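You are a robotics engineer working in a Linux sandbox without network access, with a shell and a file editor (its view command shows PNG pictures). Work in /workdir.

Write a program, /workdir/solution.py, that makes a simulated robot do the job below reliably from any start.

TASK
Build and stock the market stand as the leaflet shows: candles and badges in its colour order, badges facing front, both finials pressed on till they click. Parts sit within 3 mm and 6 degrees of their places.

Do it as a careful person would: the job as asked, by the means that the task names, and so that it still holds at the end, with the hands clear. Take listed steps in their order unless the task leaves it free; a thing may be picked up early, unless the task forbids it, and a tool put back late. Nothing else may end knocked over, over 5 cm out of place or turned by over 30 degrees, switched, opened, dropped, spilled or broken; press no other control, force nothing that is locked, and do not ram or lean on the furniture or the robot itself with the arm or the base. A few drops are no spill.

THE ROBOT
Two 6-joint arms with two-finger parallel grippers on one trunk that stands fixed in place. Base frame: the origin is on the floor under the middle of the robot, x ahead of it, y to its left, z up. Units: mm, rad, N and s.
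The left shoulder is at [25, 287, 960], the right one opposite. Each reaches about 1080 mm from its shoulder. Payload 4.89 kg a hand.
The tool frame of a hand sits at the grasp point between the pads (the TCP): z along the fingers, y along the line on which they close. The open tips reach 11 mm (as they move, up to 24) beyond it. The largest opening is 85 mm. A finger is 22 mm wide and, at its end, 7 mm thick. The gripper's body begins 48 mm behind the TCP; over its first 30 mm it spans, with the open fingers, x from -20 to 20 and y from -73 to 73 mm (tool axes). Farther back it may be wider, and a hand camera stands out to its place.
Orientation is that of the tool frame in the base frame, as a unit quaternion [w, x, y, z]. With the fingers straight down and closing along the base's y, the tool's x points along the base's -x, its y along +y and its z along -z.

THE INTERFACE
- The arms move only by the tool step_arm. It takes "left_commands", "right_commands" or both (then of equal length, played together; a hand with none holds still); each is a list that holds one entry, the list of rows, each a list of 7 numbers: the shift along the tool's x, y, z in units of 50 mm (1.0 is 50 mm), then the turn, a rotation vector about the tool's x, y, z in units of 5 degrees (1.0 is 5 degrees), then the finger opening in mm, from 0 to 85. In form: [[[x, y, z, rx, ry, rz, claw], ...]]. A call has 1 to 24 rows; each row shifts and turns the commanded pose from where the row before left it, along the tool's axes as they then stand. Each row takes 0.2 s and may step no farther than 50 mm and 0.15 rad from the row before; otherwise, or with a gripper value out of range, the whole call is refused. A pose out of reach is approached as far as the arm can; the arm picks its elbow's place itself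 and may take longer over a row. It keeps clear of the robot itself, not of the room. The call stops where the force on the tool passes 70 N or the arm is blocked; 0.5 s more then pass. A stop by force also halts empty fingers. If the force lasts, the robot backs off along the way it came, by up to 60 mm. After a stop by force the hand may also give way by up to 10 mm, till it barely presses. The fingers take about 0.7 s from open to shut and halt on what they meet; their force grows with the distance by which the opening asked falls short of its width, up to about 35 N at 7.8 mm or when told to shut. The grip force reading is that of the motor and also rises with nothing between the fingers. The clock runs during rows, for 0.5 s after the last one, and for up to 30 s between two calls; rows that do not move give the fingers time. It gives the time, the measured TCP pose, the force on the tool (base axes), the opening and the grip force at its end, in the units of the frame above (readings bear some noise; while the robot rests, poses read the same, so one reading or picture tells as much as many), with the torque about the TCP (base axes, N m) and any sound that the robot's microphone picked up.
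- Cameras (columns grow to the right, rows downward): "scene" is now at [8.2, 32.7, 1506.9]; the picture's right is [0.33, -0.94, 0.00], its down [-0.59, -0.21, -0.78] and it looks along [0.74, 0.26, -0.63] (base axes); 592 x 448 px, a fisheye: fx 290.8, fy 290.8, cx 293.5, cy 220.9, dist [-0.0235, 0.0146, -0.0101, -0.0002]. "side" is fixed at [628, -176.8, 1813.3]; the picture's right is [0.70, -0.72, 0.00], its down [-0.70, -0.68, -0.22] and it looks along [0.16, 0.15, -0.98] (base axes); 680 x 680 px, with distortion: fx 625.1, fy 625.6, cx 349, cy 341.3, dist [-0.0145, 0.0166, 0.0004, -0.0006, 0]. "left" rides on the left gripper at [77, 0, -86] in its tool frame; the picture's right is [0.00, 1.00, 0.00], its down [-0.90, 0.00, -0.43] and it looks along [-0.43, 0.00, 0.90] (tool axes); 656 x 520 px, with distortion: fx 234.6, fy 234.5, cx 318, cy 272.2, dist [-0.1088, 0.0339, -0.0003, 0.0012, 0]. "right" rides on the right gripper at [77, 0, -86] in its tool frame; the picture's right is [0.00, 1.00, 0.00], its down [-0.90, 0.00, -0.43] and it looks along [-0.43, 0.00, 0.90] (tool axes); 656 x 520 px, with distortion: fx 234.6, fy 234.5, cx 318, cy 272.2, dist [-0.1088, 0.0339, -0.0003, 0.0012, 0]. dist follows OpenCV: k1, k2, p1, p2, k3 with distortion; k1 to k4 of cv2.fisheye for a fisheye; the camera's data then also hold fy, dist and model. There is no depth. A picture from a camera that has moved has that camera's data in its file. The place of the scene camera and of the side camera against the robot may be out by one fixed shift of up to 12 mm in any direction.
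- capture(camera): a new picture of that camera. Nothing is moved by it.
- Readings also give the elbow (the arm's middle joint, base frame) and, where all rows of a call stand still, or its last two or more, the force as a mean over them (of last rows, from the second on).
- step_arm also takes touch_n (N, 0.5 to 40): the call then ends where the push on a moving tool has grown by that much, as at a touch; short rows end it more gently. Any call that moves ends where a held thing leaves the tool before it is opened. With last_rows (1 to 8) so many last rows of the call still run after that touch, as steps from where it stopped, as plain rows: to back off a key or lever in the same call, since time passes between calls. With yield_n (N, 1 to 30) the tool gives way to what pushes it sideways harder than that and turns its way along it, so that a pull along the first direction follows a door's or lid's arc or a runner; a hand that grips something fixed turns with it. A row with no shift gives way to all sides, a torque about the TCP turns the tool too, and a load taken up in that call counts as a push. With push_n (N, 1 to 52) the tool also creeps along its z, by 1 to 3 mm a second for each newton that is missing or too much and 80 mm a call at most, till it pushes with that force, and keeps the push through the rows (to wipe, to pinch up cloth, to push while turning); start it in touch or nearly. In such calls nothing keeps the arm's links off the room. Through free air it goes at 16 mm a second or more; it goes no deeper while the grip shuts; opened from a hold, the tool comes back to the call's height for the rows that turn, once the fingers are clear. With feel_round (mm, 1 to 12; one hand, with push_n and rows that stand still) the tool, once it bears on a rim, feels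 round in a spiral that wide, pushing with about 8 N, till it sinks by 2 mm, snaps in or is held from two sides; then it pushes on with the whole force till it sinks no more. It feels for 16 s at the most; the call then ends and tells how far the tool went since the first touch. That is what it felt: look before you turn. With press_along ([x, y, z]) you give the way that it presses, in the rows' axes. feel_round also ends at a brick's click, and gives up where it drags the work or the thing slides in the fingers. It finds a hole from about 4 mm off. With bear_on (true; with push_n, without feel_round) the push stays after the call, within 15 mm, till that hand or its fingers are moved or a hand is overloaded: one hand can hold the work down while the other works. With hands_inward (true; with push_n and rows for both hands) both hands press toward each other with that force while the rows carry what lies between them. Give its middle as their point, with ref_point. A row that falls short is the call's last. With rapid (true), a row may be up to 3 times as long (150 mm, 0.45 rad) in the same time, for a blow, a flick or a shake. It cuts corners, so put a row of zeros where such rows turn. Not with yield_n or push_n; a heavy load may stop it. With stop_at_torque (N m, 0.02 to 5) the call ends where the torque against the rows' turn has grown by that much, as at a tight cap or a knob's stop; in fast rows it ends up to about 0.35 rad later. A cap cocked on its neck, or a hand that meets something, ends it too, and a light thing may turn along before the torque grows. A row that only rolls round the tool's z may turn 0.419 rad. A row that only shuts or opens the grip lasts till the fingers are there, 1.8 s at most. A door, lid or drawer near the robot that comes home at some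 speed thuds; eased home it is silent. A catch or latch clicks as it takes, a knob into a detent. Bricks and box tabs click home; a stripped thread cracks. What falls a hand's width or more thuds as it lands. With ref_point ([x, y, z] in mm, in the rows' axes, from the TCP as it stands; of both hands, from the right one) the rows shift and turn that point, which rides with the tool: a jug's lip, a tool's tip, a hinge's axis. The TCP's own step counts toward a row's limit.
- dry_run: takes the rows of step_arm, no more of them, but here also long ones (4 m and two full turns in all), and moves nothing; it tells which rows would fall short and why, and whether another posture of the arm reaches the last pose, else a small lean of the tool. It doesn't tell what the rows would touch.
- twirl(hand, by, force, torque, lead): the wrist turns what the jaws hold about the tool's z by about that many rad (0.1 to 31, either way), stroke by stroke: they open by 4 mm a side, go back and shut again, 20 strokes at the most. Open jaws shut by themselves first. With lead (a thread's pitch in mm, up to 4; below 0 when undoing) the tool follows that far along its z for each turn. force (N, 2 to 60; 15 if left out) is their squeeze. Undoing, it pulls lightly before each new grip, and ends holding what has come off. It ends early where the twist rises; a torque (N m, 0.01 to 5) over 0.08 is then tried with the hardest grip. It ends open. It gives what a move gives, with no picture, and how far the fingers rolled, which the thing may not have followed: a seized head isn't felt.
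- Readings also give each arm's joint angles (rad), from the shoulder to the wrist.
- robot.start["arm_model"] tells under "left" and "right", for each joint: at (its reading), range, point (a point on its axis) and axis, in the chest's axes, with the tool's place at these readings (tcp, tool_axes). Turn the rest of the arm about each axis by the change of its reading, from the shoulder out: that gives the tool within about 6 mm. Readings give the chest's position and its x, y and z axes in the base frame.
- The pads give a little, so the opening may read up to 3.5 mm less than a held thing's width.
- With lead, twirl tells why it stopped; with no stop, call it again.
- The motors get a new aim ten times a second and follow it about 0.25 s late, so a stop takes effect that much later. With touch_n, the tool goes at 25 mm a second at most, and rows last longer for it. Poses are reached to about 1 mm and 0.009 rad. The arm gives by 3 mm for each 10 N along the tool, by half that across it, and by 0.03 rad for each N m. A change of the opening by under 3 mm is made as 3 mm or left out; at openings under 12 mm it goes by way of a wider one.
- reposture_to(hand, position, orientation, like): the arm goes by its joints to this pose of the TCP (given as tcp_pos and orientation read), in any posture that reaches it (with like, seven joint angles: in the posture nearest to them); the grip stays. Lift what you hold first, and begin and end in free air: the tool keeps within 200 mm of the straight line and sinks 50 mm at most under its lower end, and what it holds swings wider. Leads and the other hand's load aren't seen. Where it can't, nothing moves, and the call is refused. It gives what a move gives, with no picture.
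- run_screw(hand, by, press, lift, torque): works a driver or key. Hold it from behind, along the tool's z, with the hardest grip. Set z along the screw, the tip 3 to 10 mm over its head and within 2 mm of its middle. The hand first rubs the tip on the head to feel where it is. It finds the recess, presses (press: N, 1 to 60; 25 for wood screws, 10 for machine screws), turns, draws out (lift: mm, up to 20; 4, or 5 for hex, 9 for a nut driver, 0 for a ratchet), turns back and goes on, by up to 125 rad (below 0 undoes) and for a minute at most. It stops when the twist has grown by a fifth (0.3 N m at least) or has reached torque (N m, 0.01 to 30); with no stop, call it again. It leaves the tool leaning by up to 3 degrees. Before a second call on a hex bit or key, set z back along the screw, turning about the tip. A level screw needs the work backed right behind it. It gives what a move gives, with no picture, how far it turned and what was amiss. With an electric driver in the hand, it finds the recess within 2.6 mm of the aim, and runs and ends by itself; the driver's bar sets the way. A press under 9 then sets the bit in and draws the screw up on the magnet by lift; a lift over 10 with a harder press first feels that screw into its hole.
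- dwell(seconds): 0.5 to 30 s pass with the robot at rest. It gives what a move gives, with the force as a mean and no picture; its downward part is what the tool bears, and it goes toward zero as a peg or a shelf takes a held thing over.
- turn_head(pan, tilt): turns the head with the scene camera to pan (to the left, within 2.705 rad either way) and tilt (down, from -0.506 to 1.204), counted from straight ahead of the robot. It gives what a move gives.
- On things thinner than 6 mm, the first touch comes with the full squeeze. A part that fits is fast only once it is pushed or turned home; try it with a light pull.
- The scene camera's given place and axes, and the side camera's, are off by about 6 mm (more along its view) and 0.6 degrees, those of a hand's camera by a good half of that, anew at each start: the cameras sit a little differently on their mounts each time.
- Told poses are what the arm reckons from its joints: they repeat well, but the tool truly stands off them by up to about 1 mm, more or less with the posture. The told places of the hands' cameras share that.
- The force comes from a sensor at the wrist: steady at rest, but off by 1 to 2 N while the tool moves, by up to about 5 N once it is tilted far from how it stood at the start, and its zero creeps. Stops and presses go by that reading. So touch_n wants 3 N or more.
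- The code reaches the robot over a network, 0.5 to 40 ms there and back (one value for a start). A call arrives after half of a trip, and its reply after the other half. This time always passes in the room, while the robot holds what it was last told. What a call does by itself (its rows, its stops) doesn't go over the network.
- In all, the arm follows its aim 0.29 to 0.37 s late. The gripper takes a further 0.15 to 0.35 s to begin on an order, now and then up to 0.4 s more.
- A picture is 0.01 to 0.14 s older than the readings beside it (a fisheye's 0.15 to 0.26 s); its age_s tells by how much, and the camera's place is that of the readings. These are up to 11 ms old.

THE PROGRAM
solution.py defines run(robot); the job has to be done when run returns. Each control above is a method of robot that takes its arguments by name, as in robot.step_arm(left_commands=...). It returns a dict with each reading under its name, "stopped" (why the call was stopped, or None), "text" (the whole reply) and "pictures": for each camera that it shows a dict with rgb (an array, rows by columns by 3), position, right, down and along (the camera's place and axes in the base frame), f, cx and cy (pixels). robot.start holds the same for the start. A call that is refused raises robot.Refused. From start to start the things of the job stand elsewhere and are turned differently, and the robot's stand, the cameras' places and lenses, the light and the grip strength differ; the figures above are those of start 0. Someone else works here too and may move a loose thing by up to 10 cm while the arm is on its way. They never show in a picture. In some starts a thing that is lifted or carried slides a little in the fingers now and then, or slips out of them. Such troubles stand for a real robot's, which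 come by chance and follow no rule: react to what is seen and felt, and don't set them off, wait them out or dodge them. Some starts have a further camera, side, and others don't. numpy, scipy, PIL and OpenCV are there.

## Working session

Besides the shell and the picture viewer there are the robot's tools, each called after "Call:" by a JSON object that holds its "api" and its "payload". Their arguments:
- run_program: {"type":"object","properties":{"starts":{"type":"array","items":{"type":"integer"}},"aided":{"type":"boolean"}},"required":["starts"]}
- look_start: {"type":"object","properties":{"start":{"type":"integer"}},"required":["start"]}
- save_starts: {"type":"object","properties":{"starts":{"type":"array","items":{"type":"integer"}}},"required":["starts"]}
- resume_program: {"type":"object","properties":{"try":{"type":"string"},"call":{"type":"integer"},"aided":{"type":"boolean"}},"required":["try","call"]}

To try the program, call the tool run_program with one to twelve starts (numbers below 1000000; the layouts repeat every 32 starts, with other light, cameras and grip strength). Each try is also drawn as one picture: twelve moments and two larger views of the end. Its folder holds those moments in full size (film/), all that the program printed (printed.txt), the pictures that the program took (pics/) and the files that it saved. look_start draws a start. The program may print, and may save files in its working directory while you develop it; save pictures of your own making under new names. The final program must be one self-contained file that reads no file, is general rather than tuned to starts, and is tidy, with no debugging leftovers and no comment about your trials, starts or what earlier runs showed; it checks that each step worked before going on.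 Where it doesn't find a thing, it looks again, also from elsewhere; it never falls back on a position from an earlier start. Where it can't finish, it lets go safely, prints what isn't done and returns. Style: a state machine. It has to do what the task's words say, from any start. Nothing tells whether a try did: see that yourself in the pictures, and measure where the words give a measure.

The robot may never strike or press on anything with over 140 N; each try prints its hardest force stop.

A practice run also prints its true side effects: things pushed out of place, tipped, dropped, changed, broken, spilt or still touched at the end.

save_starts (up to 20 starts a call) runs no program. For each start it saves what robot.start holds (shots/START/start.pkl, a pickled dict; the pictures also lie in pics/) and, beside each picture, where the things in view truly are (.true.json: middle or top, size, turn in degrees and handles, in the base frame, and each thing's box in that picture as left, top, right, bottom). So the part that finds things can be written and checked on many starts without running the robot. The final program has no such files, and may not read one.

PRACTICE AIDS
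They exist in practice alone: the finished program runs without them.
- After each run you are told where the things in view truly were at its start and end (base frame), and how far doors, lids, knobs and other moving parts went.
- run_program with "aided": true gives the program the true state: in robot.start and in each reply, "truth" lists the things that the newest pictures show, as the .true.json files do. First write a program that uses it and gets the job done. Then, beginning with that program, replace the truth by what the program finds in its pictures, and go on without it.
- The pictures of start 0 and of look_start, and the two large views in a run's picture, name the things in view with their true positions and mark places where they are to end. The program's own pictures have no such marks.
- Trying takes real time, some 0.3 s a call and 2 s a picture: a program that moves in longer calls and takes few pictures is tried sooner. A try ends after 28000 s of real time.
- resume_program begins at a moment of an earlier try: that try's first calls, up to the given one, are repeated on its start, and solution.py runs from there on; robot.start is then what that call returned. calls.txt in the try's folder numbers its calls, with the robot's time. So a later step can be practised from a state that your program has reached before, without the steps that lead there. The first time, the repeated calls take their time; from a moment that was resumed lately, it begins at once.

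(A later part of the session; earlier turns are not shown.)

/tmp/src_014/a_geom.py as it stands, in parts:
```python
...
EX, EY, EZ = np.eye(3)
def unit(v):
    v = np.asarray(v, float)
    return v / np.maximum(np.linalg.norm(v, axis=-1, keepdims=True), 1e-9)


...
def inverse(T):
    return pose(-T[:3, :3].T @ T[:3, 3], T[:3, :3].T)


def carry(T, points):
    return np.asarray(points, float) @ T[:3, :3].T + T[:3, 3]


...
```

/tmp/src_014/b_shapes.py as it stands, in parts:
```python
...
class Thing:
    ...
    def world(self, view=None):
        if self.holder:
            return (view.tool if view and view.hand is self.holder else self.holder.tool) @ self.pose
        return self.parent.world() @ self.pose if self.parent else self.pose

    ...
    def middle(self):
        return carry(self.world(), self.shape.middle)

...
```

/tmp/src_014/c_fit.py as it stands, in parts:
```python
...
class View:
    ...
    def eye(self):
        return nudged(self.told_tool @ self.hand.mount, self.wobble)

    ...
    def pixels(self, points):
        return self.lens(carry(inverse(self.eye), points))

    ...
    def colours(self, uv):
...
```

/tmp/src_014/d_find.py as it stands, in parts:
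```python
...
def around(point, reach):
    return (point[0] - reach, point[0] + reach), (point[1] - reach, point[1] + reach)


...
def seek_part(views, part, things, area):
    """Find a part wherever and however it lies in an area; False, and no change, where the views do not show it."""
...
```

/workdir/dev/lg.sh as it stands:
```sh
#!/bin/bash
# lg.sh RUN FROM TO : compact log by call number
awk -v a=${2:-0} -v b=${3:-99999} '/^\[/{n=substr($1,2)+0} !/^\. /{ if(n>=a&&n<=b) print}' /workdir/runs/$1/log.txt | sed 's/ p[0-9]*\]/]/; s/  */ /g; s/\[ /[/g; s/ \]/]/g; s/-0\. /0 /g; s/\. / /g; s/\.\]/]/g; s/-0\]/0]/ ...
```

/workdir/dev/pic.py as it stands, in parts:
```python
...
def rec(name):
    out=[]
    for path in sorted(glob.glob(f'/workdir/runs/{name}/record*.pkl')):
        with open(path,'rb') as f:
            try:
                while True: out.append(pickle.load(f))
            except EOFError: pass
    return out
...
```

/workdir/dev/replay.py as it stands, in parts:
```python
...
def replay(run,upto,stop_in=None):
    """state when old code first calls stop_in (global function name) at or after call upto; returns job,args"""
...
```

```bash
cd /workdir; cat > dev/dl.sh <<'EOF'
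#!/bin/bash
# dl.sh RUN : what followed each drop, with repeats folded
bash /workdir/dev/lg.sh $1 | awk '/DROP |slipped/{on=1} /== /{ if (on && $0 !~ last) on=0 } /DROP /{ last=$4" "$5 } on{print}' | grep -E "DROP |found|==|grasp|TROUBLE|SKIP|show|gauge|press" | grep -v "dev drop" | sed 's/^\[\([0-9]*\) [0-9]*s\]/\1/; s/TROUBLE [a-z_]* /T: /; s/the fingers did not close on the part/noclose/; s/no grip reaches both the part and its place/nogrip/' | cut -c1-110 | awk '/DROP /{n=0} {n++} n<='${2:-12}' || /SKIP/{print}'
EOF
for s in 146 147 148 149 150 151; do echo "=== $s"; bash dev/dl.sh 014_start$s 9 | tr '\n' ';' | sed 's/;\([0-9]* DROP\)/\n\1/g'; echo; done
```

```text
=== 146
197 DROP blue badge 58 [758.5 -275.4 847.5];221 found [786.9 -276 759.3] [1 0 0] [0 0 -1];221 == blue badge right [90 81 0] 16.2 base;230 grasp 0.0 [-0.5 0 4.7] [-0.1 -0.2 0];230 T: noclose;245 == blue badge right [90 82 0] 16.8 base;254 grasp 0.0 [-0.2 0.4 3.7] [-0.1 0.2 -0.1];254 T: noclose;269 == blue badge right [90 82 0] 17.3 base;349 SKIP blue badge
418 DROP green badge 77 [768.1 -246.1 961.9];443 found [794.3 -244.5 761.1] [1 -0.2 0] [0 -0.1 -1];443 T: nogrip;456 T: nogrip;468 T: nogrip;481 T: nogrip;493 T: nogrip;505 T: nogrip;505 SKIP green badge
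545 DROP purple candle 129 [801.3 -135.2 970.5];570 found [852 -146.3 751.8] [-1 0.2 0] [-0.2 -1 0];570 == purple candle right [180 -106 0] 3.0 [721.2 -496.8 751];579 grasp 21.2 [-0.4 0 0.2] [0.4 0.1 0.1];597 == purple candle right [0 43 0] 2.5 base;606 grasp 21.6 [-0.2 -0.1 -0.1] [0.8 0.4 -0.8];615 show [-1.2 -0.2 0.6 0 1 0] [(53, 53), (61, 63)] [0.1 -0.1 -0.1];623 gauge [1.2 -0.3 -3.7 -0.3 -0.1 0] off [1.6 3.1 48 -0.4 -0.1 0.2] (54, 55);641 press 10 [-0.3 -1.2 -0.2] [-0.6 -0.3 9.6]
658 DROP green candle 53 [824.6 -392.7 857.3];681 found [823.9 -392.7 780.6] [0 0 -1] [-0.1 -1 0];681 T: nogrip;701 found [823.9 -392.9 780.2] [0 0 -1] [0.1 -1 0];701 T: nogrip;720 found [823.9 -392.8 780.5] [0 0 -1] [0.2 -1 0];720 T: nogrip;740 found [823.9 -392.9 780.5] [0 0 -1] [0 -1 0];740 T: nogrip;779 SKIP green candle
816 DROP amber post 55 [995.4 -274.9 881.1];846 found [995.4 -274.5 807.7] [0 0 1] [-0.2 -1 0];846 == amber post right [0 24 0] 0.4 base;855 grasp 14.0 [0.2 0.4 0.7] [-0.8 0.8 -0.1];864 gauge [0.1 0 -0.7 0 0 0] off [0.3 4.3 11 -0.2 0 -0.1] (63, 65);875 == amber post right [0 24 0] 0.5 base;884 grasp 14.0 [0.1 -0.1 -0.5] [1.1 -0.2 0.3];893 gauge [-0.6 -0.2 0.1 -0.1 0.1 0] off [-0.6 3.5 11 -0.4 0 -0.1] (62, 62)
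948 DROP red finial 183 [919.3 -258.2 966.4];975 found [916.2 -268.6 765.5] [0 0 1] [0.1 -1 0];975 == red finial right [0 24 0] 2.1 base;984 grasp 20.2 [-0.1 0 0] [0.1 -0.2 1.1];1008 press 28 [1.4 0.3 -0.2] [0.2 -0.7 22.4];1012 == red finial right [0 8 0] 1.4 base;1024 grasp 20.2 [0.2 0.2 -0.3] [-0.3 -1 -0.3];1046 press 28 [0.1 0.7 -0.8] [0.3 -1.3 23.2];
=== 147
185 DROP blue badge 106 [767 -183 902.1];211 found [811 -145.3 750.1] [0.8 0.6 0] [0.4 -0.5 0.8];211 T: nogrip;224 T: nogrip;236 T: nogrip;248 T: nogrip;260 T: nogrip;273 T: nogrip;273 SKIP blue badge
341 DROP green badge 113 [707.9 -286.9 961.9];368 found [737.6 -297.7 758.5] [0.9 -0.4 0] [0 0 -1];368 == green badge right [120 78 -45] 7.8 [700 32 741];377 grasp 22.9 [-0.6 0.9 1.9] [0.4 0.4 0.2];378 T: the part slipped out of the fingers;393 == green badge right [129 89 -53] 8.4 [724.2 74 741];402 grasp 24.5 [0.2 0.1 0.5] [0.3 -0.7 0];420 == green badge left [90 42 0] 7.2 tray;430 grasp 24.5 [0 0.1 -0.1] [0 -1.1 -0.1];593 SKIP green badge
605 DROP yellow candle 70 [779.8 -262.6 970.7];635 found [776.9 -207.8 762.6] [-0.6 -0.8 0.2] [0.8 -0.6 0];635 T: nogrip;647 == yellow candle right [180 -93 0] 6.3 [896.8 -158.8 751];656 grasp 21.1 [0 0.3 0] [0 0.1 0.8];674 == yellow candle right [0 66 0] 6.6 base;684 grasp 22.0 [0.1 0.2 -0.1] [-0.9 0.4 -0.1];693 show [3.1 0.4 -0.1 0.6 -1.3 -0.1] [(52, 55), (62, 64)] [0.1 -0.1 -0.1];700 show [0.9 0.1 -0.6 0.3 -0.2 0] [(53, 57), (61, 64)] [-0.1 0.3 0]
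773 DROP green candle 99 [776 -442.9 903.1];800 found [775.5 -442.4 792.5] [0 0 1] [-0.8 0.5 0];800 == green candle right [0 8 0] 0.0 base;809 grasp 21.7 [-0.2 0.4 0] [0.2 0.3 -0.3];819 gauge [0.9 -0.2 -5.7 0 -0.1 0] off [0.5 5.1 48 -0.1 0 -0.1] (47, 56)
867 DROP amber post 49 [946.7 -266.4 875.8];896 found [945.4 -266 808.6] [0 0 1] [0.6 -0.8 0];896 == amber post right [0 16 0] 0.1 base;905 grasp 13.9 [-0.1 0.2 0.4] [0.2 0.5 -0.6];914 gauge [-0.8 0 0.5 0 -0.2 0] off [-0.8 4.7 11 0.1 0 -0.1] (61, 68);924 == amber post right [0 16 0] 0.1 base;933 grasp 13.9 [-0.2 0 0.1] [0.6 -0.1 0];944 gauge [-0.9 -0.2 0.1 -0.1 -0.1 0] off [-0.1 4.7 11 0.2 0 0.1] (60, 68)
1069 DROP red finial 130 [860.5 -267.2 913];1094 found [859.9 -266.5 764.2] [0 0 1] [0.1 -1 0];1094 == red finial right [0 8 0] 1.7 base;1103 grasp 20.1 [0 -0.4 -0.4] [-0.1 0.8 0.1];1139 == red finial right [0 8 0] 1.8 base;1148 grasp 19.5 [0.1 0.1 0] [0.1 -0.6 0.2];1201 press 28 [0.2 0.5 -1.4] [0 -0.4 25];
=== 148
164 DROP blue badge 70 [756.7 -227 860.3];187 found [786.5 -226.4 760.2] [1 0 0] [0 0 -1];187 == blue badge right [90 82 0] 16.8 base;197 grasp 0.0 [0.1 0.3 3.9] [0.6 -0.5 1];197 T: noclose;211 == blue badge right [90 82 0] 16.8 base;220 grasp 0.0 [-0.6 -1.2 3.5] [-0.8 -0.6 -0.7];220 T: noclose;234 == blue badge right [90 81 0] 16.0 base;312 SKIP blue badge
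353 DROP purple badge 169 [758.5 -167.7 958.4];381 found [737.8 -101.4 743] [0.2 1 0] [0 0 1];381 == purple badge right [-90 82 0] 6.9 [686 -35.8 745];390 grasp 35.9 [-0.1 0.2 0.2] [-0.1 -0.2 -0.5];405 == purple badge right [-90 50 0] 6.5 tray;414 grasp 35.9 [0.2 0.2 0.6] [0.6 -0.3 0];424 show [0.1 -1 0.1 -0.1 0 0.3] [(39, 39), (47, 47)] [-0.7 -0.1 -0.4];432 gauge [0 0 0 -0.6 0 0] off [-0.6 3.3 12.2 -1.1 0.3 0] (38, 39);440 == purple badge right [0 16 0] 3.9 base
551 DROP purple candle 46 [824.3 -169.2 850.4];574 found [824.8 -168.7 782.1] [0 0 -1] [-0.8 -0.6 0];574 T: nogrip;594 found [824.7 -168.7 781.8] [0 0 -1] [-0.7 -0.7 0];594 T: nogrip;613 found [824.9 -168.9 781.8] [0 0 -1] [-0.7 -0.7 0];613 T: nogrip;632 found [824.8 -168.7 781.6] [0 0 -1] [-0.7 -0.7 0];632 T: nogrip;671 SKIP purple candle
710 DROP red candle 66 [835.4 -164.3 909.8];738 found [872.4 -146.9 767.5] [-0.9 -0.4 0] [0.4 -0.9 0];738 == red candle right [180 -98 0] 5.2 [657.5 -60 751];747 grasp 21.2 [0 0.6 -0.1] [0.5 0 -1.1];763 == red candle right [0 67 0] 8.5 tray;772 grasp 22.1 [0 0 0.5] [0.1 0 -0.8];781 show [1.2 0 -0.9 0.1 1.7 0] [(50, 53), (61, 63)] [-0.1 -0.4 -0.3];790 gauge [-0.2 0 -1.7 0 0.4 0] off [0.5 3.1 12 -0.1 0 -0.1] (48, 54);799 gauge [1 -0.1 0 0 0.4 0] off [2.2 3 12 -0.6 0 -0.3] (47, 55);1970 SKIP red candle
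1989 DROP amber post 82 [915.9 -126.5 982.5];2036 T: the part is not to be seen;2086 found [922.3 -62.1 798.3] [0 0.4 0.9] [-1 -0.1 0];2086 == amber post right [0 24 0] 0.7 base;2095 grasp 14.1 [-0.3 -0.1 0] [1 -0.4 -0.9];2104 gauge [0.3 -0.1 -0.8 -0.1 -0.2 0] off [0.2 4 11 -0.2 0 0.3] (60, 64);2116 T: nogrip;2128 T: nogrip;2141 T: nogrip;
=== 149
190 DROP blue badge 58 [721.7 -229.3 848.9];239 found [719.4 -220.5 775.8] [-0.1 0.5 0.9] [1 0 0.1];239 == blue badge left [0 -13 0] 1.7 base;245 T: the badge is not where it was;261 == blue badge left [0 -13 0] 1.6 base;266 T: the badge is not where it was;281 == blue badge left [0 -13 0] 1.6 base;292 grasp 5.4 [-0.5 -0.3 0] [0 -0.1 0.2];301 show [0.2 0.6 -2.9 -0.1 -0.2 -0.2] [(64, 64), (55, 55)] [0.2 0.5 0.1]
395 DROP green badge 99 [723 -287.9 888.7];419 found [743 -287.7 759.2] [1 0 0] [0 0 -1];419 == green badge right [90 82 0] 5.5 [700 112 741];428 grasp 0.0 [0.8 -0.1 4.4] [0.7 0.1 0.4];428 T: noclose;443 == green badge right [90 82 0] 5.9 [700 112 741];452 grasp 0.0 [-0.8 0.5 4.5] [0.1 -0.5 0.2];452 T: noclose;467 == green badge right [90 82 0] 5.9 [700 112 741];546 SKIP green badge
557 DROP yellow candle 62 [790.6 -285.9 866.8];580 found [790 -286.7 780.1] [0 0 -1] [0.7 0.8 0];580 T: nogrip;593 T: nogrip;606 T: nogrip;619 T: nogrip;631 T: nogrip;643 T: nogrip;643 SKIP yellow candle
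717 DROP red candle 39 [792 -212.3 880.9];742 found [791.7 -212.4 791.6] [0 0 -1] [0.4 0.9 0];742 T: nogrip;762 found [791.5 -212.4 791.8] [0 0 -1] [-0.1 -1 0];762 T: nogrip;781 found [791.5 -212.4 792.1] [0 0 -1] [0.7 -0.8 0];781 T: nogrip;800 found [791.6 -212.5 791.9] [0 0 -1] [0.4 0.9 0];800 T: nogrip;839 SKIP red candle
880 DROP amber post 63 [917.3 -99.4 952.2];907 found [848.7 -129.5 746.6] [-1 0 0] [0 -1 0];907 T: nogrip;919 T: nogrip;931 T: nogrip;943 T: nogrip;955 T: nogrip;967 T: nogrip;
=== 150
233 DROP orange badge 125 [685.5 -345.7 915.3];260 found [713.9 -347.2 760.6] [1 -0.1 0] [0 0 -1];260 == orange badge right [90 82 0] 7.9 [700 152 741];269 grasp 0.0 [0.2 -0.5 3.4] [-0.1 -0.1 -0.4];269 T: noclose;284 == orange badge right [90 82 0] 8.0 [700 152 741];293 grasp 0.0 [-0.1 0.8 2.5] [-0.4 0.3 -0.2];293 T: noclose;308 == orange badge right [90 82 0] 8.3 [700 152 741];391 SKIP orange badge
417 DROP purple badge 88 [691.4 -171.8 878];443 found [718.1 -173 759.6] [1 0 0] [0 0 -1];443 == purple badge left [-90 -106 0] 5.8 [700 152 741];455 grasp 0.0 [-0.4 0.5 4] [-0.3 -0.3 -0.2];455 T: noclose;474 == purple badge left [-90 -106 0] 5.9 [700 152 741];486 grasp 0.0 [-0.2 0.5 3.2] [-0.8 0.1 -0.2];486 T: noclose;505 == purple badge left [-90 -106 0] 5.9 [700 152 741];580 SKIP purple badge
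641 DROP yellow candle 62 [753.2 -290.6 867.1];666 found [754.2 -289.6 807.7] [0 0 1] [0.9 -0.4 0];666 == yellow candle right [0 8 0] 0.0 base;675 grasp 0.0 [-1.9 0.1 13] [1.2 0 -0.6];675 T: noclose;690 == yellow candle right [0 8 0] 0.0 base;699 grasp 0.0 [-1.3 0 15.1] [0.5 -0.1 -0.2];699 T: noclose;714 == yellow candle right [0 8 0] 0.0 base;794 SKIP yellow candle
832 DROP green candle 43 [767.4 -169 925.1];860 found [766 -168.6 792.2] [0 0 -1] [-0.9 -0.5 0];860 T: nogrip;880 found [766 -168.8 792] [0 0 -1] [-0.6 -0.8 0];880 T: nogrip;901 found [766 -168.8 792] [0 0 -1] [-0.2 -1 0];901 T: nogrip;920 found [766.1 -168.8 792.2] [0 0 -1] [-0.8 -0.6 0];920 T: nogrip;960 SKIP green candle
1030 DROP amber post 55 [927.9 -174.4 880.5];1060 found [927.5 -174.8 807.5] [0 0 1] [-0.9 -0.4 0];1060 == amber post right [0 24 0] 0.5 base;1069 grasp 14.1 [-0.2 0.2 0.3] [1.1 0.1 -0.6];1078 gauge [-0.1 -0.3 0.3 -0.2 -0.2 0] off [-0.4 3.7 11 -0.2 0 0.2] (48, 49)
1130 DROP red finial 67 [842.4 -172.6 849.8];1160 found [841.8 -172.6 764.7] [0 0 1] [0 -1 0];1160 == red finial right [0 8 0] 1.3 base;1169 grasp 19.6 [-0.1 -0.4 0.1] [-0.5 0.1 -0.1];1192 press 28 [-0.4 0.8 -0.8] [-0.5 0.3 22];1196 == red finial right [0 24 0] 2.6 base;1205 grasp 19.6 [-0.8 0.2 0.4] [0.7 -0.1 -0.1];1232 press 28 [0.2 -0.1 -0.5] [-0.6 2.4 22.2];
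=== 151
167 DROP blue badge 77 [706.1 -333.4 866.9];191 found [735.4 -334.3 760] [1 0 0] [0 0 -1];191 == blue badge right [90 81 0] 6.9 [700 -8 741];200 grasp 0.0 [-0.4 -1.4 4.2] [0.5 -0.1 0.2];200 T: noclose;214 == blue badge right [90 81 0] 7.2 [700 -8 741];223 grasp 0.0 [-1.1 -0.3 4.4] [0.7 -0.1 -0.1];223 T: noclose;237 == blue badge right [90 81 0] 7.1 [700 -8 741];315 SKIP blue badge
383 DROP purple badge 145 [708.2 -276.1 934.2];410 found [730.4 -332.3 765.4] [0.1 -1 0] [0 0 -1];410 == purple badge right [173 0 -90] 6.3 [700 -8 741];419 grasp 0.0 [-0.2 0.3 3.4] [-0.4 0.4 -0.2];419 T: noclose;440 == purple badge right [-163 0 -90] 6.7 [700 -8 741];449 grasp 0.0 [0.1 0 3.2] [-0.1 0.2 0.4];449 T: noclose;470 found [728.9 -327.5 765.6] [0.2 -1 0] [0 0 -1];555 SKIP purple badge
603 DROP yellow candle 103 [772.1 -394.3 907.9];633 found [772 -393.4 794.5] [0 0 1] [0.1 -1 0];633 == yellow candle right [0 8 0] 0.1 base;642 grasp 21.4 [-0.2 -0.1 -0.1] [-0.4 0.1 0.1];652 gauge [0.9 0 -6.1 0.2 0 0] off [0.8 4.6 48 0.1 0 0] (49, 57)
698 DROP green candle 91 [769.9 -451.2 894.5];729 found [768.9 -450.8 781.2] [0 0 -1] [0.3 -1 0];729 T: nogrip;754 found [768.9 -450.9 780.8] [0 0 -1] [0.5 -0.9 0];754 T: nogrip;773 found [768.9 -450.8 780.7] [0 0 -1] [0.2 -1 0];773 T: nogrip;792 found [768.7 -450.8 781.4] [0 0 -1] [0.4 -0.9 0];792 T: nogrip;836 SKIP green candle
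874 DROP amber post 56 [912.5 -309.3 937];921 T: the part is not to be seen;951 found [957 -362.2 763.4] [0.7 -0.8 0] [0.8 0.7 0];951 == amber post right [0 16 0] 0.1 base;960 grasp 13.9 [-0.1 0.2 0.2] [0.8 -0.1 -0.3];970 gauge [0 -0.1 -0.9 -0.1 0.1 0] off [0.4 4.6 11 -0.1 0 0] (56, 61);980 == amber post right [0 106 0] 2.5 [636.5 20 747];989 grasp 13.9 [0 -0.1 0.1] [0.6 -0.2 -0.1];1004 == amber post left [0 59 0] 4.7 base;
```

```bash
cd /workdir; cat dev/pic.py; cat /tmp/crop.py; grep -n "" runs/014_start145/log.txt | sed -n '/\[22[0-9] /p' | cut -c1-200 | head -20; python dev/pic.py 014_start145:227 014_start145:224 2>&1 | tail -3
```

```text
# pic.py RUN:CALL ... : raw pictures in a grid
import sys,pickle,glob,cv2,numpy as np
def rec(name):
    out=[]
    for path in sorted(glob.glob(f'/workdir/runs/{name}/record*.pkl')):
        with open(path,'rb') as f:
            try:
                while True: out.append(pickle.load(f))
            except EOFError: pass
    return out
ims=[];C={}
for a in sys.argv[1:]:
    r,c=a.split(':'); R=C.setdefault(r,None) or rec(r); C[r]=R; c=int(c)
    while not R[c].get('pictures') or R[c].get('call')!='capture': c-=1
    p=list(R[c]['pictures'].values())[0]; im=cv2.imdecode(np.frombuffer(p['rgb'],np.uint8),1)[:,:,::-1].copy()
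    cv2.putText(im,f'{r}:{c}',(5,18),0,.6,(0,0,255),2); ims.append(im)
n=2 if len(ims)<=4 else 3
while len(ims)%n: ims.append(ims[0]*0)
cv2.imwrite('/workdir/v/a.png',np.vstack([np.hstack(ims[i:i+n]) for i in range(0,len(ims),n)]))
import sys,pickle,glob,cv2,numpy as np
exec(open('/workdir/dev/pic.py').read().split('ims=[]')[0])
ims=[];C={}
for a in sys.argv[1:]:
    r,c,x,y,w=a.split(':'); R=C.setdefault(r,None) or rec(r); C[r]=R; c=int(c);x=int(x);y=int(y);w=int(w)
    while not R[c].get('pictures') or R[c].get('call')!='capture': c-=1
    p=list(R[c]['pictures'].values())[0]; im=cv2.imdecode(np.frombuffer(p['rgb'],np.uint8),1)[:,:,::-1]
    im=cv2.resize(im[y-w:y+w,x-w:x+w].copy(),(400,400),interpolation=cv2.INTER_CUBIC)
    cv2.putText(im,f'{r}:{c}',(5,18),0,.6,(255,0,0),2); ims.append(im)
n=4
while len(ims)%n: ims.append(ims[0]*0)
cv2.imwrite('/workdir/v/a.png',np.vstack([np.hstack(ims[i:i+n]) for i in range(0,len(ims),n)]))
180:. [220 318s p51]   seek [ 731.1 -390.   755.1] [1.  0.1 0. ] [-0.  0.  1.] (481, 499) 455 1.0 0.0
181:. [220 318s p51]   seek [ 731.1 -390.   759. ] [-1.  -0.1 -0. ] [ 0. -0. -1.] (479, 500) 455 0.99 8.2
182:. [220 318s p51]   seek [ 731.1 -390.   755.1] [-1.  -0.1 -0. ] [-0.  0.  1.] (481, 500) 455 1.0 8.2
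183:. [220 318s p51]   seek [ 731.1 -390.   759. ] [1.  0.1 0. ] [ 0. -0. -1.] (479, 499) 455 1.0 0.0
184:. [220 318s p51]   seek [ 731.  -390.1  744.9] [ 1.   0.1 -0. ] [-0. -0. -1.] (0, 0) 0 0.0 0.0
185:. [220 318s p51]   seek [ 731.1 -390.   759. ] [1.  0.1 0. ] [ 0. -0. -1.] (479, 500) 455 1.0 0.0
186:[220 318s p51] found [ 731.1 -390.   759. ] [1.  0.1 0. ] [ 0. -0. -1.]
187:. [220 318s p51] state choose
188:[220 318s p51] == orange badge right [51. 89. 53.] 7.7 [ 768. -140.  741.]
189:. [220 318s p51] state approach
190:. [223 326s p52] spot [ 0.2  0.1 -0.1  0.2  0.   0.1] 0.98 (82, 84) 1.0
191:. [223 326s p52] state descend
192:. [226 330s p53] spot [-0.3 -1.1  0.1 -0.3 -0.2 -0.1] 0.99 (71, 72) 0.99
193:. [228 332s p53] at grip [-0.4  0.8  0.5] None [-0.3  0.4  0.2]
194:. [228 332s p53] state grasp
195:[229 333s p53] grasp 0.0 [-1.3  1.5  5.3] [ 0.4 -0.4 -0.9]
196:[229 333s p53] TROUBLE grasp the fingers did not close on the part
197:. [229 333s p53] state recover
```

View /workdir/v/a.png

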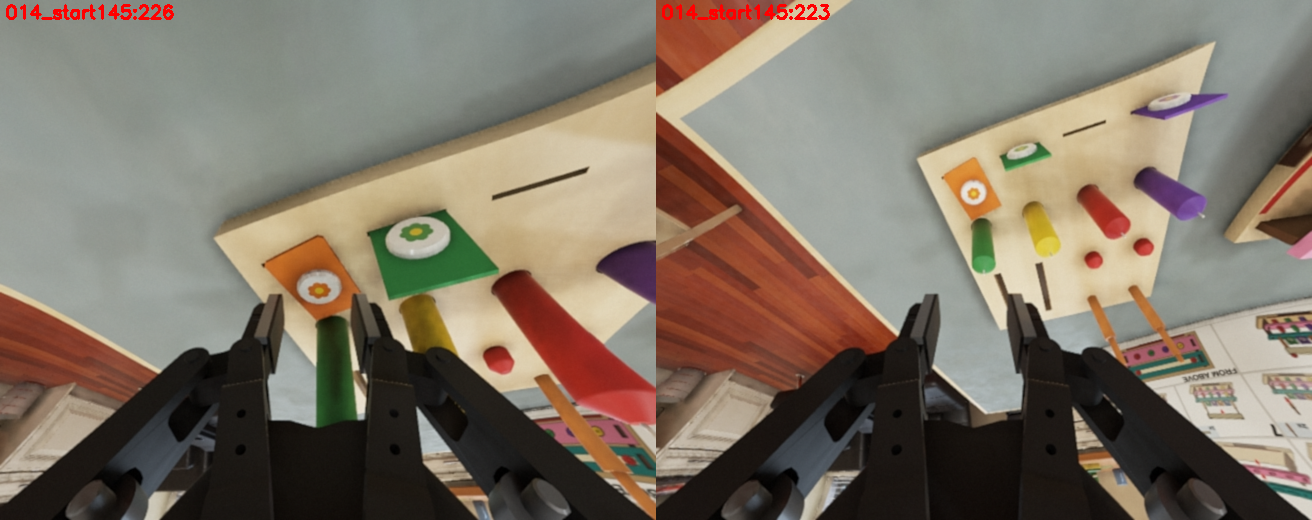

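```bash
cd /workdir; cat > /tmp/g.py <<'EOF'
import sys,numpy as np
exec(open('/workdir/dev/pic.py').read().split('ims=[]')[0])
np.set_printoptions(suppress=True,precision=1)
for a in sys.argv[1:]:
    r,c0,c1,h=a.split(':'); R=rec(r)
    for c in range(int(c0),int(c1)+1):
        x=R[c]
        if x['call']=='capture': continue
        w,qx,qy,qz=x[h+'_orientation']
        from scipy.spatial.transform import Rotation as Ro
        z=Ro.from_quat([qx,qy,qz,w]).as_matrix()
        print(r,c,np.array(x[h+'_tcp_pos']),'z',z[:,2].round(2).tolist(),'yz',round(z[2,1],3),np.array(x[h+'_force']),x[h+'_opening'],x[h+'_grip_force'],x.get('stopped'))
EOF
python /tmp/g.py 014_start145:227:230:right 014_start145:302:307:right 014_start145:335:338:right 014_start145:500:503:right 014_start144:556:559:left 014_start147:400:404:right
```

```text
014_start145 227 [ 732.7 -390.9  788.4] z [0.25, -0.1, -0.96] yz -0.005 [0.  0.7 0.4] 38.0 0.1 None
014_start145 228 [ 733.9 -389.6  785.4] z [0.25, -0.1, -0.96] yz -0.005 [-0.3  0.4  0.2] 38.0 0.1 None
014_start145 229 [ 733.7 -389.4  788.3] z [0.25, -0.1, -0.96] yz -0.005 [-1.6  1.9  5.5] 0.0 22.0 None
014_start145 230 [ 733.7 -389.4  788.5] z [0.25, -0.1, -0.96] yz -0.005 [ 0.1  0.5 -0.4] 38.0 0.0 None
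014_start145 302 [ 734.1 -381.5  786.3] z [0.01, -0.01, -1.0] yz 0.012 [ 0.  -0.1  0.7] 38.0 0.0 None
014_start145 303 [ 735.1 -382.7  783.2] z [0.01, -0.01, -1.0] yz 0.01 [-0.6  0.8  0.8] 38.0 0.0 None
014_start145 304 [ 735.1 -382.8  783.2] z [0.0, -0.01, -1.0] yz 0.01 [-0.4  0.2  0.6] 24.8 31.9 None
014_start145 305 [ 735.1 -382.2  801.3] z [0.01, -0.01, -1.0] yz 0.01 [-0.2  0.4  0. ] 24.8 31.8 None
014_start145 306 [ 735.  -382.3  891.6] z [0.0, -0.01, -1.0] yz 0.01 [ 0.1 -0.3 -0.5] 24.8 31.7 None
014_start145 307 [ 735.1 -377.5  891.5] z [0.0, -0.01, -1.0] yz 0.012 [-0.5  0.6  0.1] 0.0 26.0 stopped in row 1 (right hand): the held thing left the tool; the commanded pose is now the measured one
014_start145 335 [ 738.3 -381.5  784.4] z [-0.0, 0.0, -1.0] yz 0.002 [-0.4 -0.7  1.6] 48.0 0.0 None
014_start145 336 [ 737.4 -381.3  782.3] z [-0.0, 0.0, -1.0] yz 0.002 [-0.5 -0.2  1. ] 48.0 0.0 None
014_start145 337 [ 737.3 -381.3  782.3] z [-0.0, 0.0, -1.0] yz 0.002 [-0.4 -0.3  1.5] 36.0 31.4 None
014_start145 338 [ 737.  -381.3  799.6] z [-0.0, 0.0, -1.0] yz 0.002 [-0.6 -0.2 -0.8] 36.0 31.3 None
014_start145 500 [ 795.9 -149.6  769.9] z [-0.08, 0.12, -0.99] yz 0.002 [-0.3 -0.4  0.4] 38.0 0.1 None
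014_start145 501 [ 796.  -149.5  768.2] z [-0.08, 0.12, -0.99] yz 0.004 [ 0.5 -0.6  0.3] 38.0 0.1 None
014_start145 502 [ 796.3 -149.9  770.9] z [-0.07, 0.12, -0.99] yz 0.006 [1.  0.2 6. ] 0.0 22.0 None
014_start145 503 [ 796.3 -149.9  771.1] z [-0.07, 0.12, -0.99] yz 0.006 [ 0.9  0.  -0.2] 38.0 0.1 None
014_start144 556 [ 792.6 -189.3  788.4] z [0.53, -0.01, -0.85] yz -0.004 [ 0.4  1.7 -0.9] 38.0 0.1 None
014_start144 557 [ 791.7 -189.5  784.6] z [0.53, -0.01, -0.85] yz -0.003 [ 0.5  1.5 -1.1] 38.0 0.1 None
014_start144 558 [ 791.2 -189.   787.6] z [0.53, -0.02, -0.85] yz -0.007 [-1.1  0.8  3.8] 0.0 21.4 stopped in row 1 (left hand): the force on the tool passed its limit at 70 N (the readings are from after the stop); the commanded pose is now the measured one
014_start144 559 [ 791.2 -188.9  787.8] z [0.53, -0.01, -0.85] yz -0.005 [ 0.9  1.6 -1. ] 38.0 0.0 None
014_start147 400 [ 741.  -303.3  788.6] z [0.26, 0.05, -0.96] yz 0.003 [ 0.3  0.7 -0.4] 38.1 0.0 None
014_start147 401 [ 740.  -303.2  784.7] z [0.27, 0.05, -0.96] yz 0.003 [ 0.4  0.2 -0.1] 38.1 0.1 None
014_start147 402 [ 740.1 -303.2  784.8] z [0.27, 0.05, -0.96] yz 0.004 [0.6 0.3 0.4] 24.5 42.1 None
014_start147 403 [ 739.9 -303.1  802.6] z [0.27, 0.05, -0.96] yz 0.004 [ 0.7  0.6 -0.7] 24.5 41.9 None
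014_start147 404 [ 739.9 -302.4  953. ] z [0.26, 0.05, -0.96] yz 0.004 [ 0.1  0.5 -0.6] 23.9 41.8 None
```

```bash
cd /workdir; cat dev/ov.py; bash dev/lg.sh 014_start145 625 640 | head; python dev/ov.py 014_start145 636 681 2>&1 | tail -3
```

```text
# ov.py RUN CALL [CALL..]: replay the run with its own code; overlay of the held part (and what is near) after the captures
import sys,cv2,numpy as np
run=sys.argv[1]; calls=[int(c) for c in sys.argv[2:]]
G={'__name__':'sol'}; exec(compile(open(f'/workdir/runs/{run}/solution.py').read(),'sol','exec'),G)
G['OFFLINE']=1; G['log']=lambda *a,**k:None; G['print']=lambda *a,**k:None
V=G['View']; init=V.__init__; last=[]
def vinit(s,*a): init(s,*a); s.call=G['CLOCK']['calls']; last.append(s)
V.__init__=vinit
R=G['Recorder'](None,G['load_record'](run)); job=G['DropJob' if G.get('DROPS') else 'Job'](R)
ims=[]; H=G['Hand']; send=H.send; todo=list(calls)
def hsend(s,*a,**k):
    v=last[-1] if last else None
    if v is not None and todo and v.call>=todo[0]:
        todo.pop(0); part=job.plan.part if job.plan else job.lost or job.step.part
        c=v.pixels(G['carry'](part.world(v),part.shape.middle)); Z=4; w=75
        x0,y0=int(np.clip(c[0]-w,0,656-2*w)),int(np.clip(c[1]-w,0,520-2*w))
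        im=cv2.resize(np.uint8(np.clip(v.rgb,0,255))[y0:y0+2*w,x0:x0+2*w,::-1],None,fx=Z,fy=Z,interpolation=cv2.INTER_CUBIC)
        for t in job.things:
            for u in G['visible_edges'](v,t,job.things)[1]:
                cv2.circle(im,(int((u[0]-x0+.5)*Z),int((u[1]-y0+.5)*Z)),1,(0,255,255) if t is part else (0,0,255),-1)
        cv2.putText(im,f'{run}:{v.call}',(5,18),0,.6,(0,0,255),2); ims.append(im)
        if not todo: raise SystemError
    return send(s,*a,**k)
H.send=hsend
try: job.run()
except SystemError as e: print(e)
n=2 if len(ims)<=4 else 3
while len(ims)%n: ims.append(ims[0]*0)
cv2.imwrite('/workdir/v/a.png',np.vstack([np.hstack(ims[i:i+n]) for i in range(0,len(ims),n)]))
[629 936s] grasp 22.0 [0.1 -0.2 0] [0 -0.6 -0.2]
[638 950s] show [-0.2 -0.8 2.9 -0.2 -0.3 0] [(46, 50), (62, 64)] [0.3 0.1 0]
```

View /workdir/v/a.png

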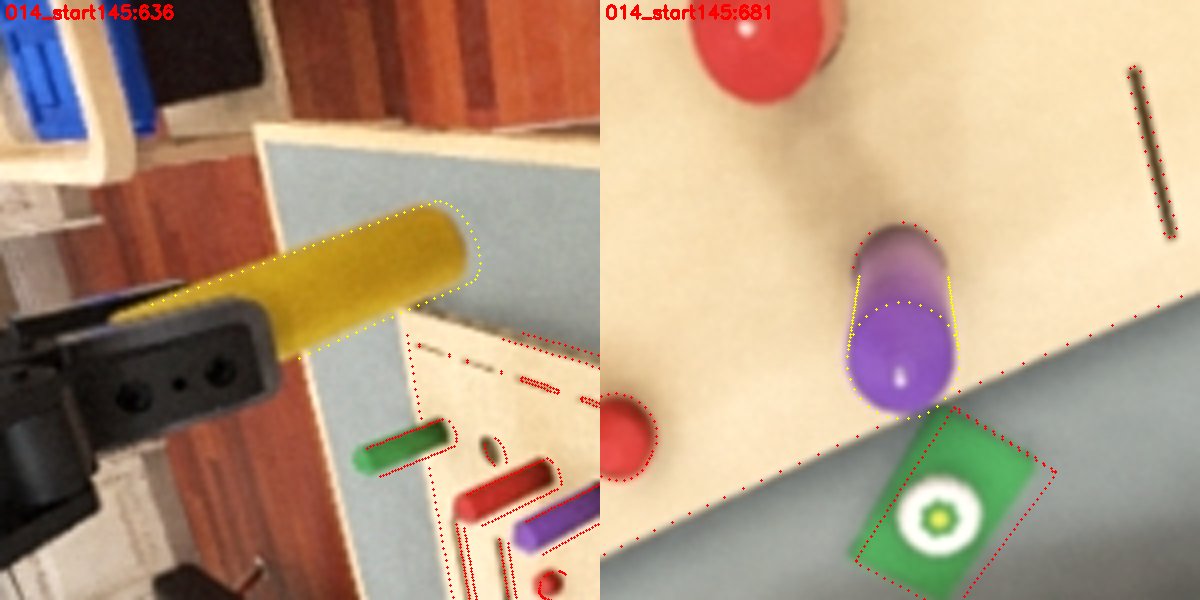

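```bash
cd /workdir; python dev/ov.py 014_start146 576 594 603 2>&1 | tail -3; python - <<'EOF'
import json,glob
for f in sorted(glob.glob('/workdir/shots/*/pics/*right*.true.json'))[:1]:
    for t in (lambda d: d if isinstance(d,list) else d.get('things',d))(json.load(open(f))):
        if 'candle' in str(t)[:80]: print(t)
EOF
```

```text
{'name': 'candle shelf', 'centre': [848.0, 366.0, 762.0], 'size': [280.0, 54.0, 12.0], 'yaw': -1.0, 'tilt': 0, 'foot_top_z': [756.0, 768.0], 'box': [583, 310, 732, 420]}
{'name': 'stall candle', 'centre': [825.0, -334.0, 786.0], 'size': [22.0, 22.0, 85.0], 'yaw': -90.0, 'tilt': 0, 'foot_top_z': [744.0, 829.0], 'box': [317, 355, 329, 391]}
{'name': 'stall candle', 'centre': [825.0, -218.0, 786.0], 'size': [22.0, 22.0, 85.0], 'yaw': -90.0, 'tilt': 0, 'foot_top_z': [744.0, 829.0], 'box': [372, 355, 393, 392]}
{'name': 'stall candle', 'centre': [825.0, -392.0, 786.0], 'size': [22.0, 22.0, 85.0], 'yaw': -90.0, 'tilt': 0, 'foot_top_z': [744.0, 829.0], 'box': [285, 355, 300, 393]}
{'name': 'stall candle', 'centre': [825.0, -276.0, 786.0], 'size': [22.0, 22.0, 85.0], 'yaw': -90.0, 'tilt': 0, 'foot_top_z': [744.0, 829.0], 'box': [344, 355, 361, 392]}
```

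View /workdir/v/a.png

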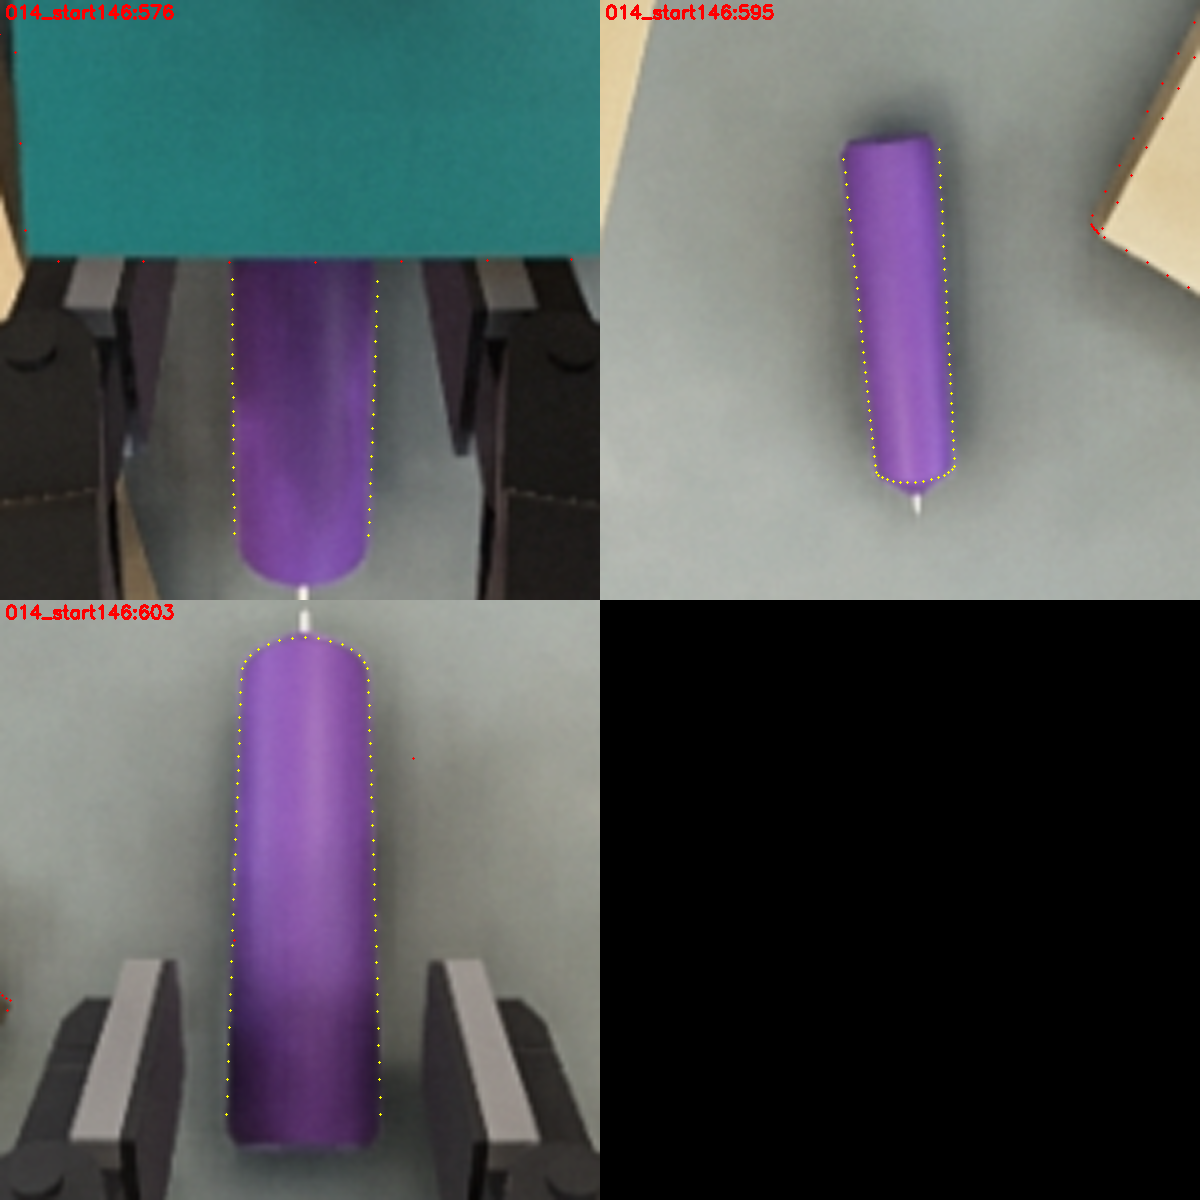

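```bash
cd /workdir; cat dev/t_prof.py dev/replay.py /tmp/t5.py dev/ed.py
```

```text
exec(open('/workdir/dev/lib.py').read())
r=FakeRobot(0); H={k:Hand(r,k) for k in('left','right')}
sh=pickle.load(open('runs/004_start0/shots.pkl','rb')); V=[View(H[s['cam']],s,s['state'][s['cam']+'_opening']) for s in sh]
s5=pickle.load(open('runs/005_start0/shots.pkl','rb')); W=[View(H[s['cam']],s,s['state'][s['cam']+'_opening']) for s in s5]
T=true_things(0); B,Tr=T['base'],T['tray']; Tr.pose=Tr.pose@shift(z=-1.5)
fit([V[i] for i in(0,2,3,7,8,11,12,13,14,15,16,17,18)]+[W[0],W[3],W[8]],{B:ON_TABLE,Tr:(3,3,2,.02,.02,2)},[B,Tr],(12,8,4,2,2),calibrate=True)
fit([V[i] for i in(24,28,29,30,31,34)]+[W[4]],{B:(.01,.01)},[B],(12,8,4,2,2),calibrate=True)
print(B.pose[:3,3],Tr.pose[:3,3],[twist_between(h.told_mount,h.mount) for h in H.values()])
def rect(v,o,u,ur,zr,k=6):
    a=np.arange(*ur,1/k); b=np.arange(zr[1],zr[0],-1/k)
    p=np.array(o,float)+a[None,:,None]*np.array(u,float)+b[:,None,None]*EZ
    im=np.clip(v.colours(v.pixels(p))*1.1,0,255)[:,:,::-1].astype(np.uint8).copy()
    for g in range(-200,200,10):
        x=int((g-ur[0])*k); y=int((zr[1]-g)*k)
        if 0<=x<im.shape[1]: im[::5,x]=(255,0,0)
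        if 0<=y<im.shape[0]: im[y,::5]=(255,0,0); cv2.putText(im,str(g),(0,y),0,.4,(0,0,255),1)
    return im
zr=(-5,125)
ims=[rect(V[9],(950,-399.5,744),EX,(-70,70),zr),rect(V[5],(760,-305,744),EY,(-55,55),zr),rect(V[9],(825,-392,744),EX,(-20,20),zr),rect(V[29],(0,0,0),EX,(-1,1),zr),rect(V[18],(910,-215.5,744),EY,(-20,20),zr)]
a=np.hstack(ims)
tl=W[18].told_tool
p=W[19]; print(s5[19]['state']['right_tcp_pos'],s5[17]['state']['right_tcp_pos'],s5[24]['state']['right_tcp_pos'],s5[22]['state']['right_tcp_pos'])
def held(i,j,o): return np.array(s5[i]['state']['right_tcp_pos'])-s5[j]['state']['right_tcp_pos']+np.array(o)
ims=[rect(W[19],held(19,17,(950,-335.5,744)),EX,(-70,70),(-10,70)),rect(W[24],held(24,22,(995,-215,745)),EX,(-20,20),(-10,70)),rect(W[9],held(9,7,(825,-218,744)),EX,(-20,20),(-10,70)),rect(W[4],(780,-50,950-68),EX,(-30,30),(-10,70))]
b=np.hstack(ims); b=np.pad(b,((0,0),(0,a.shape[1]-b.shape[1]),(0,0)))
cv2.imwrite('v/a.png',np.vstack([a,b]))
# replay RUN with its own solution up to a call; hand over the state as objects of the current source
exec(open('/workdir/dev/lib.py').read()); exec(open('/workdir/dev/tail.py').read()); OFFLINE=1
def replay(run,upto,stop_in=None):
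    """state when old code first calls stop_in (global function name) at or after call upto; returns job,args"""
    key=f'/tmp/rp_{run}_{upto}_{stop_in}.pkl'
    if not os.path.exists(key):
        G={'__name__':'sol'}; exec(compile(open(f'/workdir/runs/{run}/solution.py').read(),'sol','exec'),G)
        G['OFFLINE']=1; G['log']=lambda *a,**k:None; G['print']=lambda *a,**k:None
        V=G['View']; init=V.__init__
        def vinit(s,*a): init(s,*a); s.call=G['CLOCK']['calls']
        V.__init__=vinit
        job=G['DropJob' if G.get('DROPS') else 'Job'](G['Recorder'](None,G['load_record'](run))); f=G[stop_in]; got=[]
        def spy(views,*a,**k):
            if G['CLOCK']['calls']>=upto: got.append((views,a)); raise SystemError('here')
            return f(views,*a,**k)
        G[stop_in]=spy
        try: job.run()
        except SystemError as e: pass
        views,a=got[0]; T=job.things
        pickle.dump(dict(things=[(t.kind,t.colour,t.pose,T.index(t.parent) if t.parent else None,t.holder.name if t.holder else None,t.pivot,t.play,t.home) for t in T],
            part=T.index(a[0]) if a and a[0] in T else None,views=[(v.call,v.hand.name,v.opening,v.wobble) for v in views],
            hands={h.name:(h.mount,h.gain,h.tool) for h in job.hands}),open(key,'wb'))
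    c=pickle.load(open(key,'rb')); rec=load_record(run)
    hands={n:Hand(R0(rec[0]),n) for n in('left','right')}
    for n,(m,g,t) in c['hands'].items(): h=hands[n]; h.mount,h.gain,h.tool=m,g,t
    things=[Thing(k,col,T) for k,col,T,*_ in c['things']]
    for t,(_,_,_,p,h,pv,pl,hm) in zip(things,c['things']): t.parent=None if p is None else things[p]; t.holder=hands.get(h); t.pivot,t.play,t.home=pv,pl,hm
    views=[]
    for call,n,op,w in c['views']:
        v=View(hands[n],unpack(rec[call])['pictures'][n],op); v.wobble=w; views.append(v)
    return hands,things,views,None if c['part'] is None else things[c['part']]
exec(open('/workdir/dev/replay.py').read()); OFFLINE=int(sys.argv[1])
for a in sys.argv[2:]:
    run,c=a.split(':'); hands,things,views,part=replay(run,int(c),'seek_part'); t=time.time()
    area=ColourMap(views,things).table_area()
    P0=poses_by_colour(views,part,things,area)[0]
    print(run,part,np.array(area).ravel().round(),'colour',carry(P0,part.shape.middle),P0[:3,2],seek_part(views,part,things,area),part.middle(),round(lean_of(part.world())),edge_count(views,[part],things),round(time.time()-t,1))
def edit(p,*pairs):
    p='/workdir/src/'+p; s=open(p).read()
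    for a,b in pairs:
        assert s.count(a)==1,(p,a,s.count(a)); s=s.replace(a,b)
    open(p,'w').write(s)
def between(p,a,b,new):
    p='/workdir/src/'+p; s=open(p).read(); i=s.index(a); j=s.index(b,i) if b else len(s); open(p,'w').write(s[:i]+new+s[j:])
```

```bash
cd /workdir; cat > /tmp/cp.py <<'EOF'
exec(open('/workdir/dev/replay.py').read())
ims=[]
for run,c in (('014_start146',568),('014_start148',736)):
    hands,things,views,part=replay(run,c,'seek_part')
    seek_part(views,part,things,around(part.middle(),60)); T=part.world(); print(part.middle(),T[:3,2])
    for v in views[-3:]:
        e=carry(inverse(T),v.eye[:3,3]); u=unit(np.cross(EZ,e)); k=7
        a=np.arange(-16,16,1/k); b=np.arange(100,-22,-1/k)
        p=carry(T,a[None,:,None]*u+b[:,None,None]*EZ)
        im=np.clip(v.colours(v.pixels(p)),0,255)[:,:,::-1].astype(np.uint8).copy()
        for g in range(-20,100,10):
            y=int((100-g)*k); 
            if y<im.shape[0]: im[y,::5]=(255,0,0); cv2.putText(im,str(g),(0,y),0,.4,(0,0,255),1)
        for g in (-11,0,11): im[::6,int((g+16)*k)]=(255,0,0)
        cv2.putText(im,str(e.round()),(20,12),0,.4,(0,0,255),1); ims.append(im)
cv2.imwrite('v/a.png',np.hstack(ims))
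EOF
python /tmp/cp.py 2>&1 | tail -4
```

```text
[ 852.  -146.3  751.8] [-1.   0.2  0. ]
[ 872.4 -146.9  767.5] [-0.9 -0.4  0. ]
```

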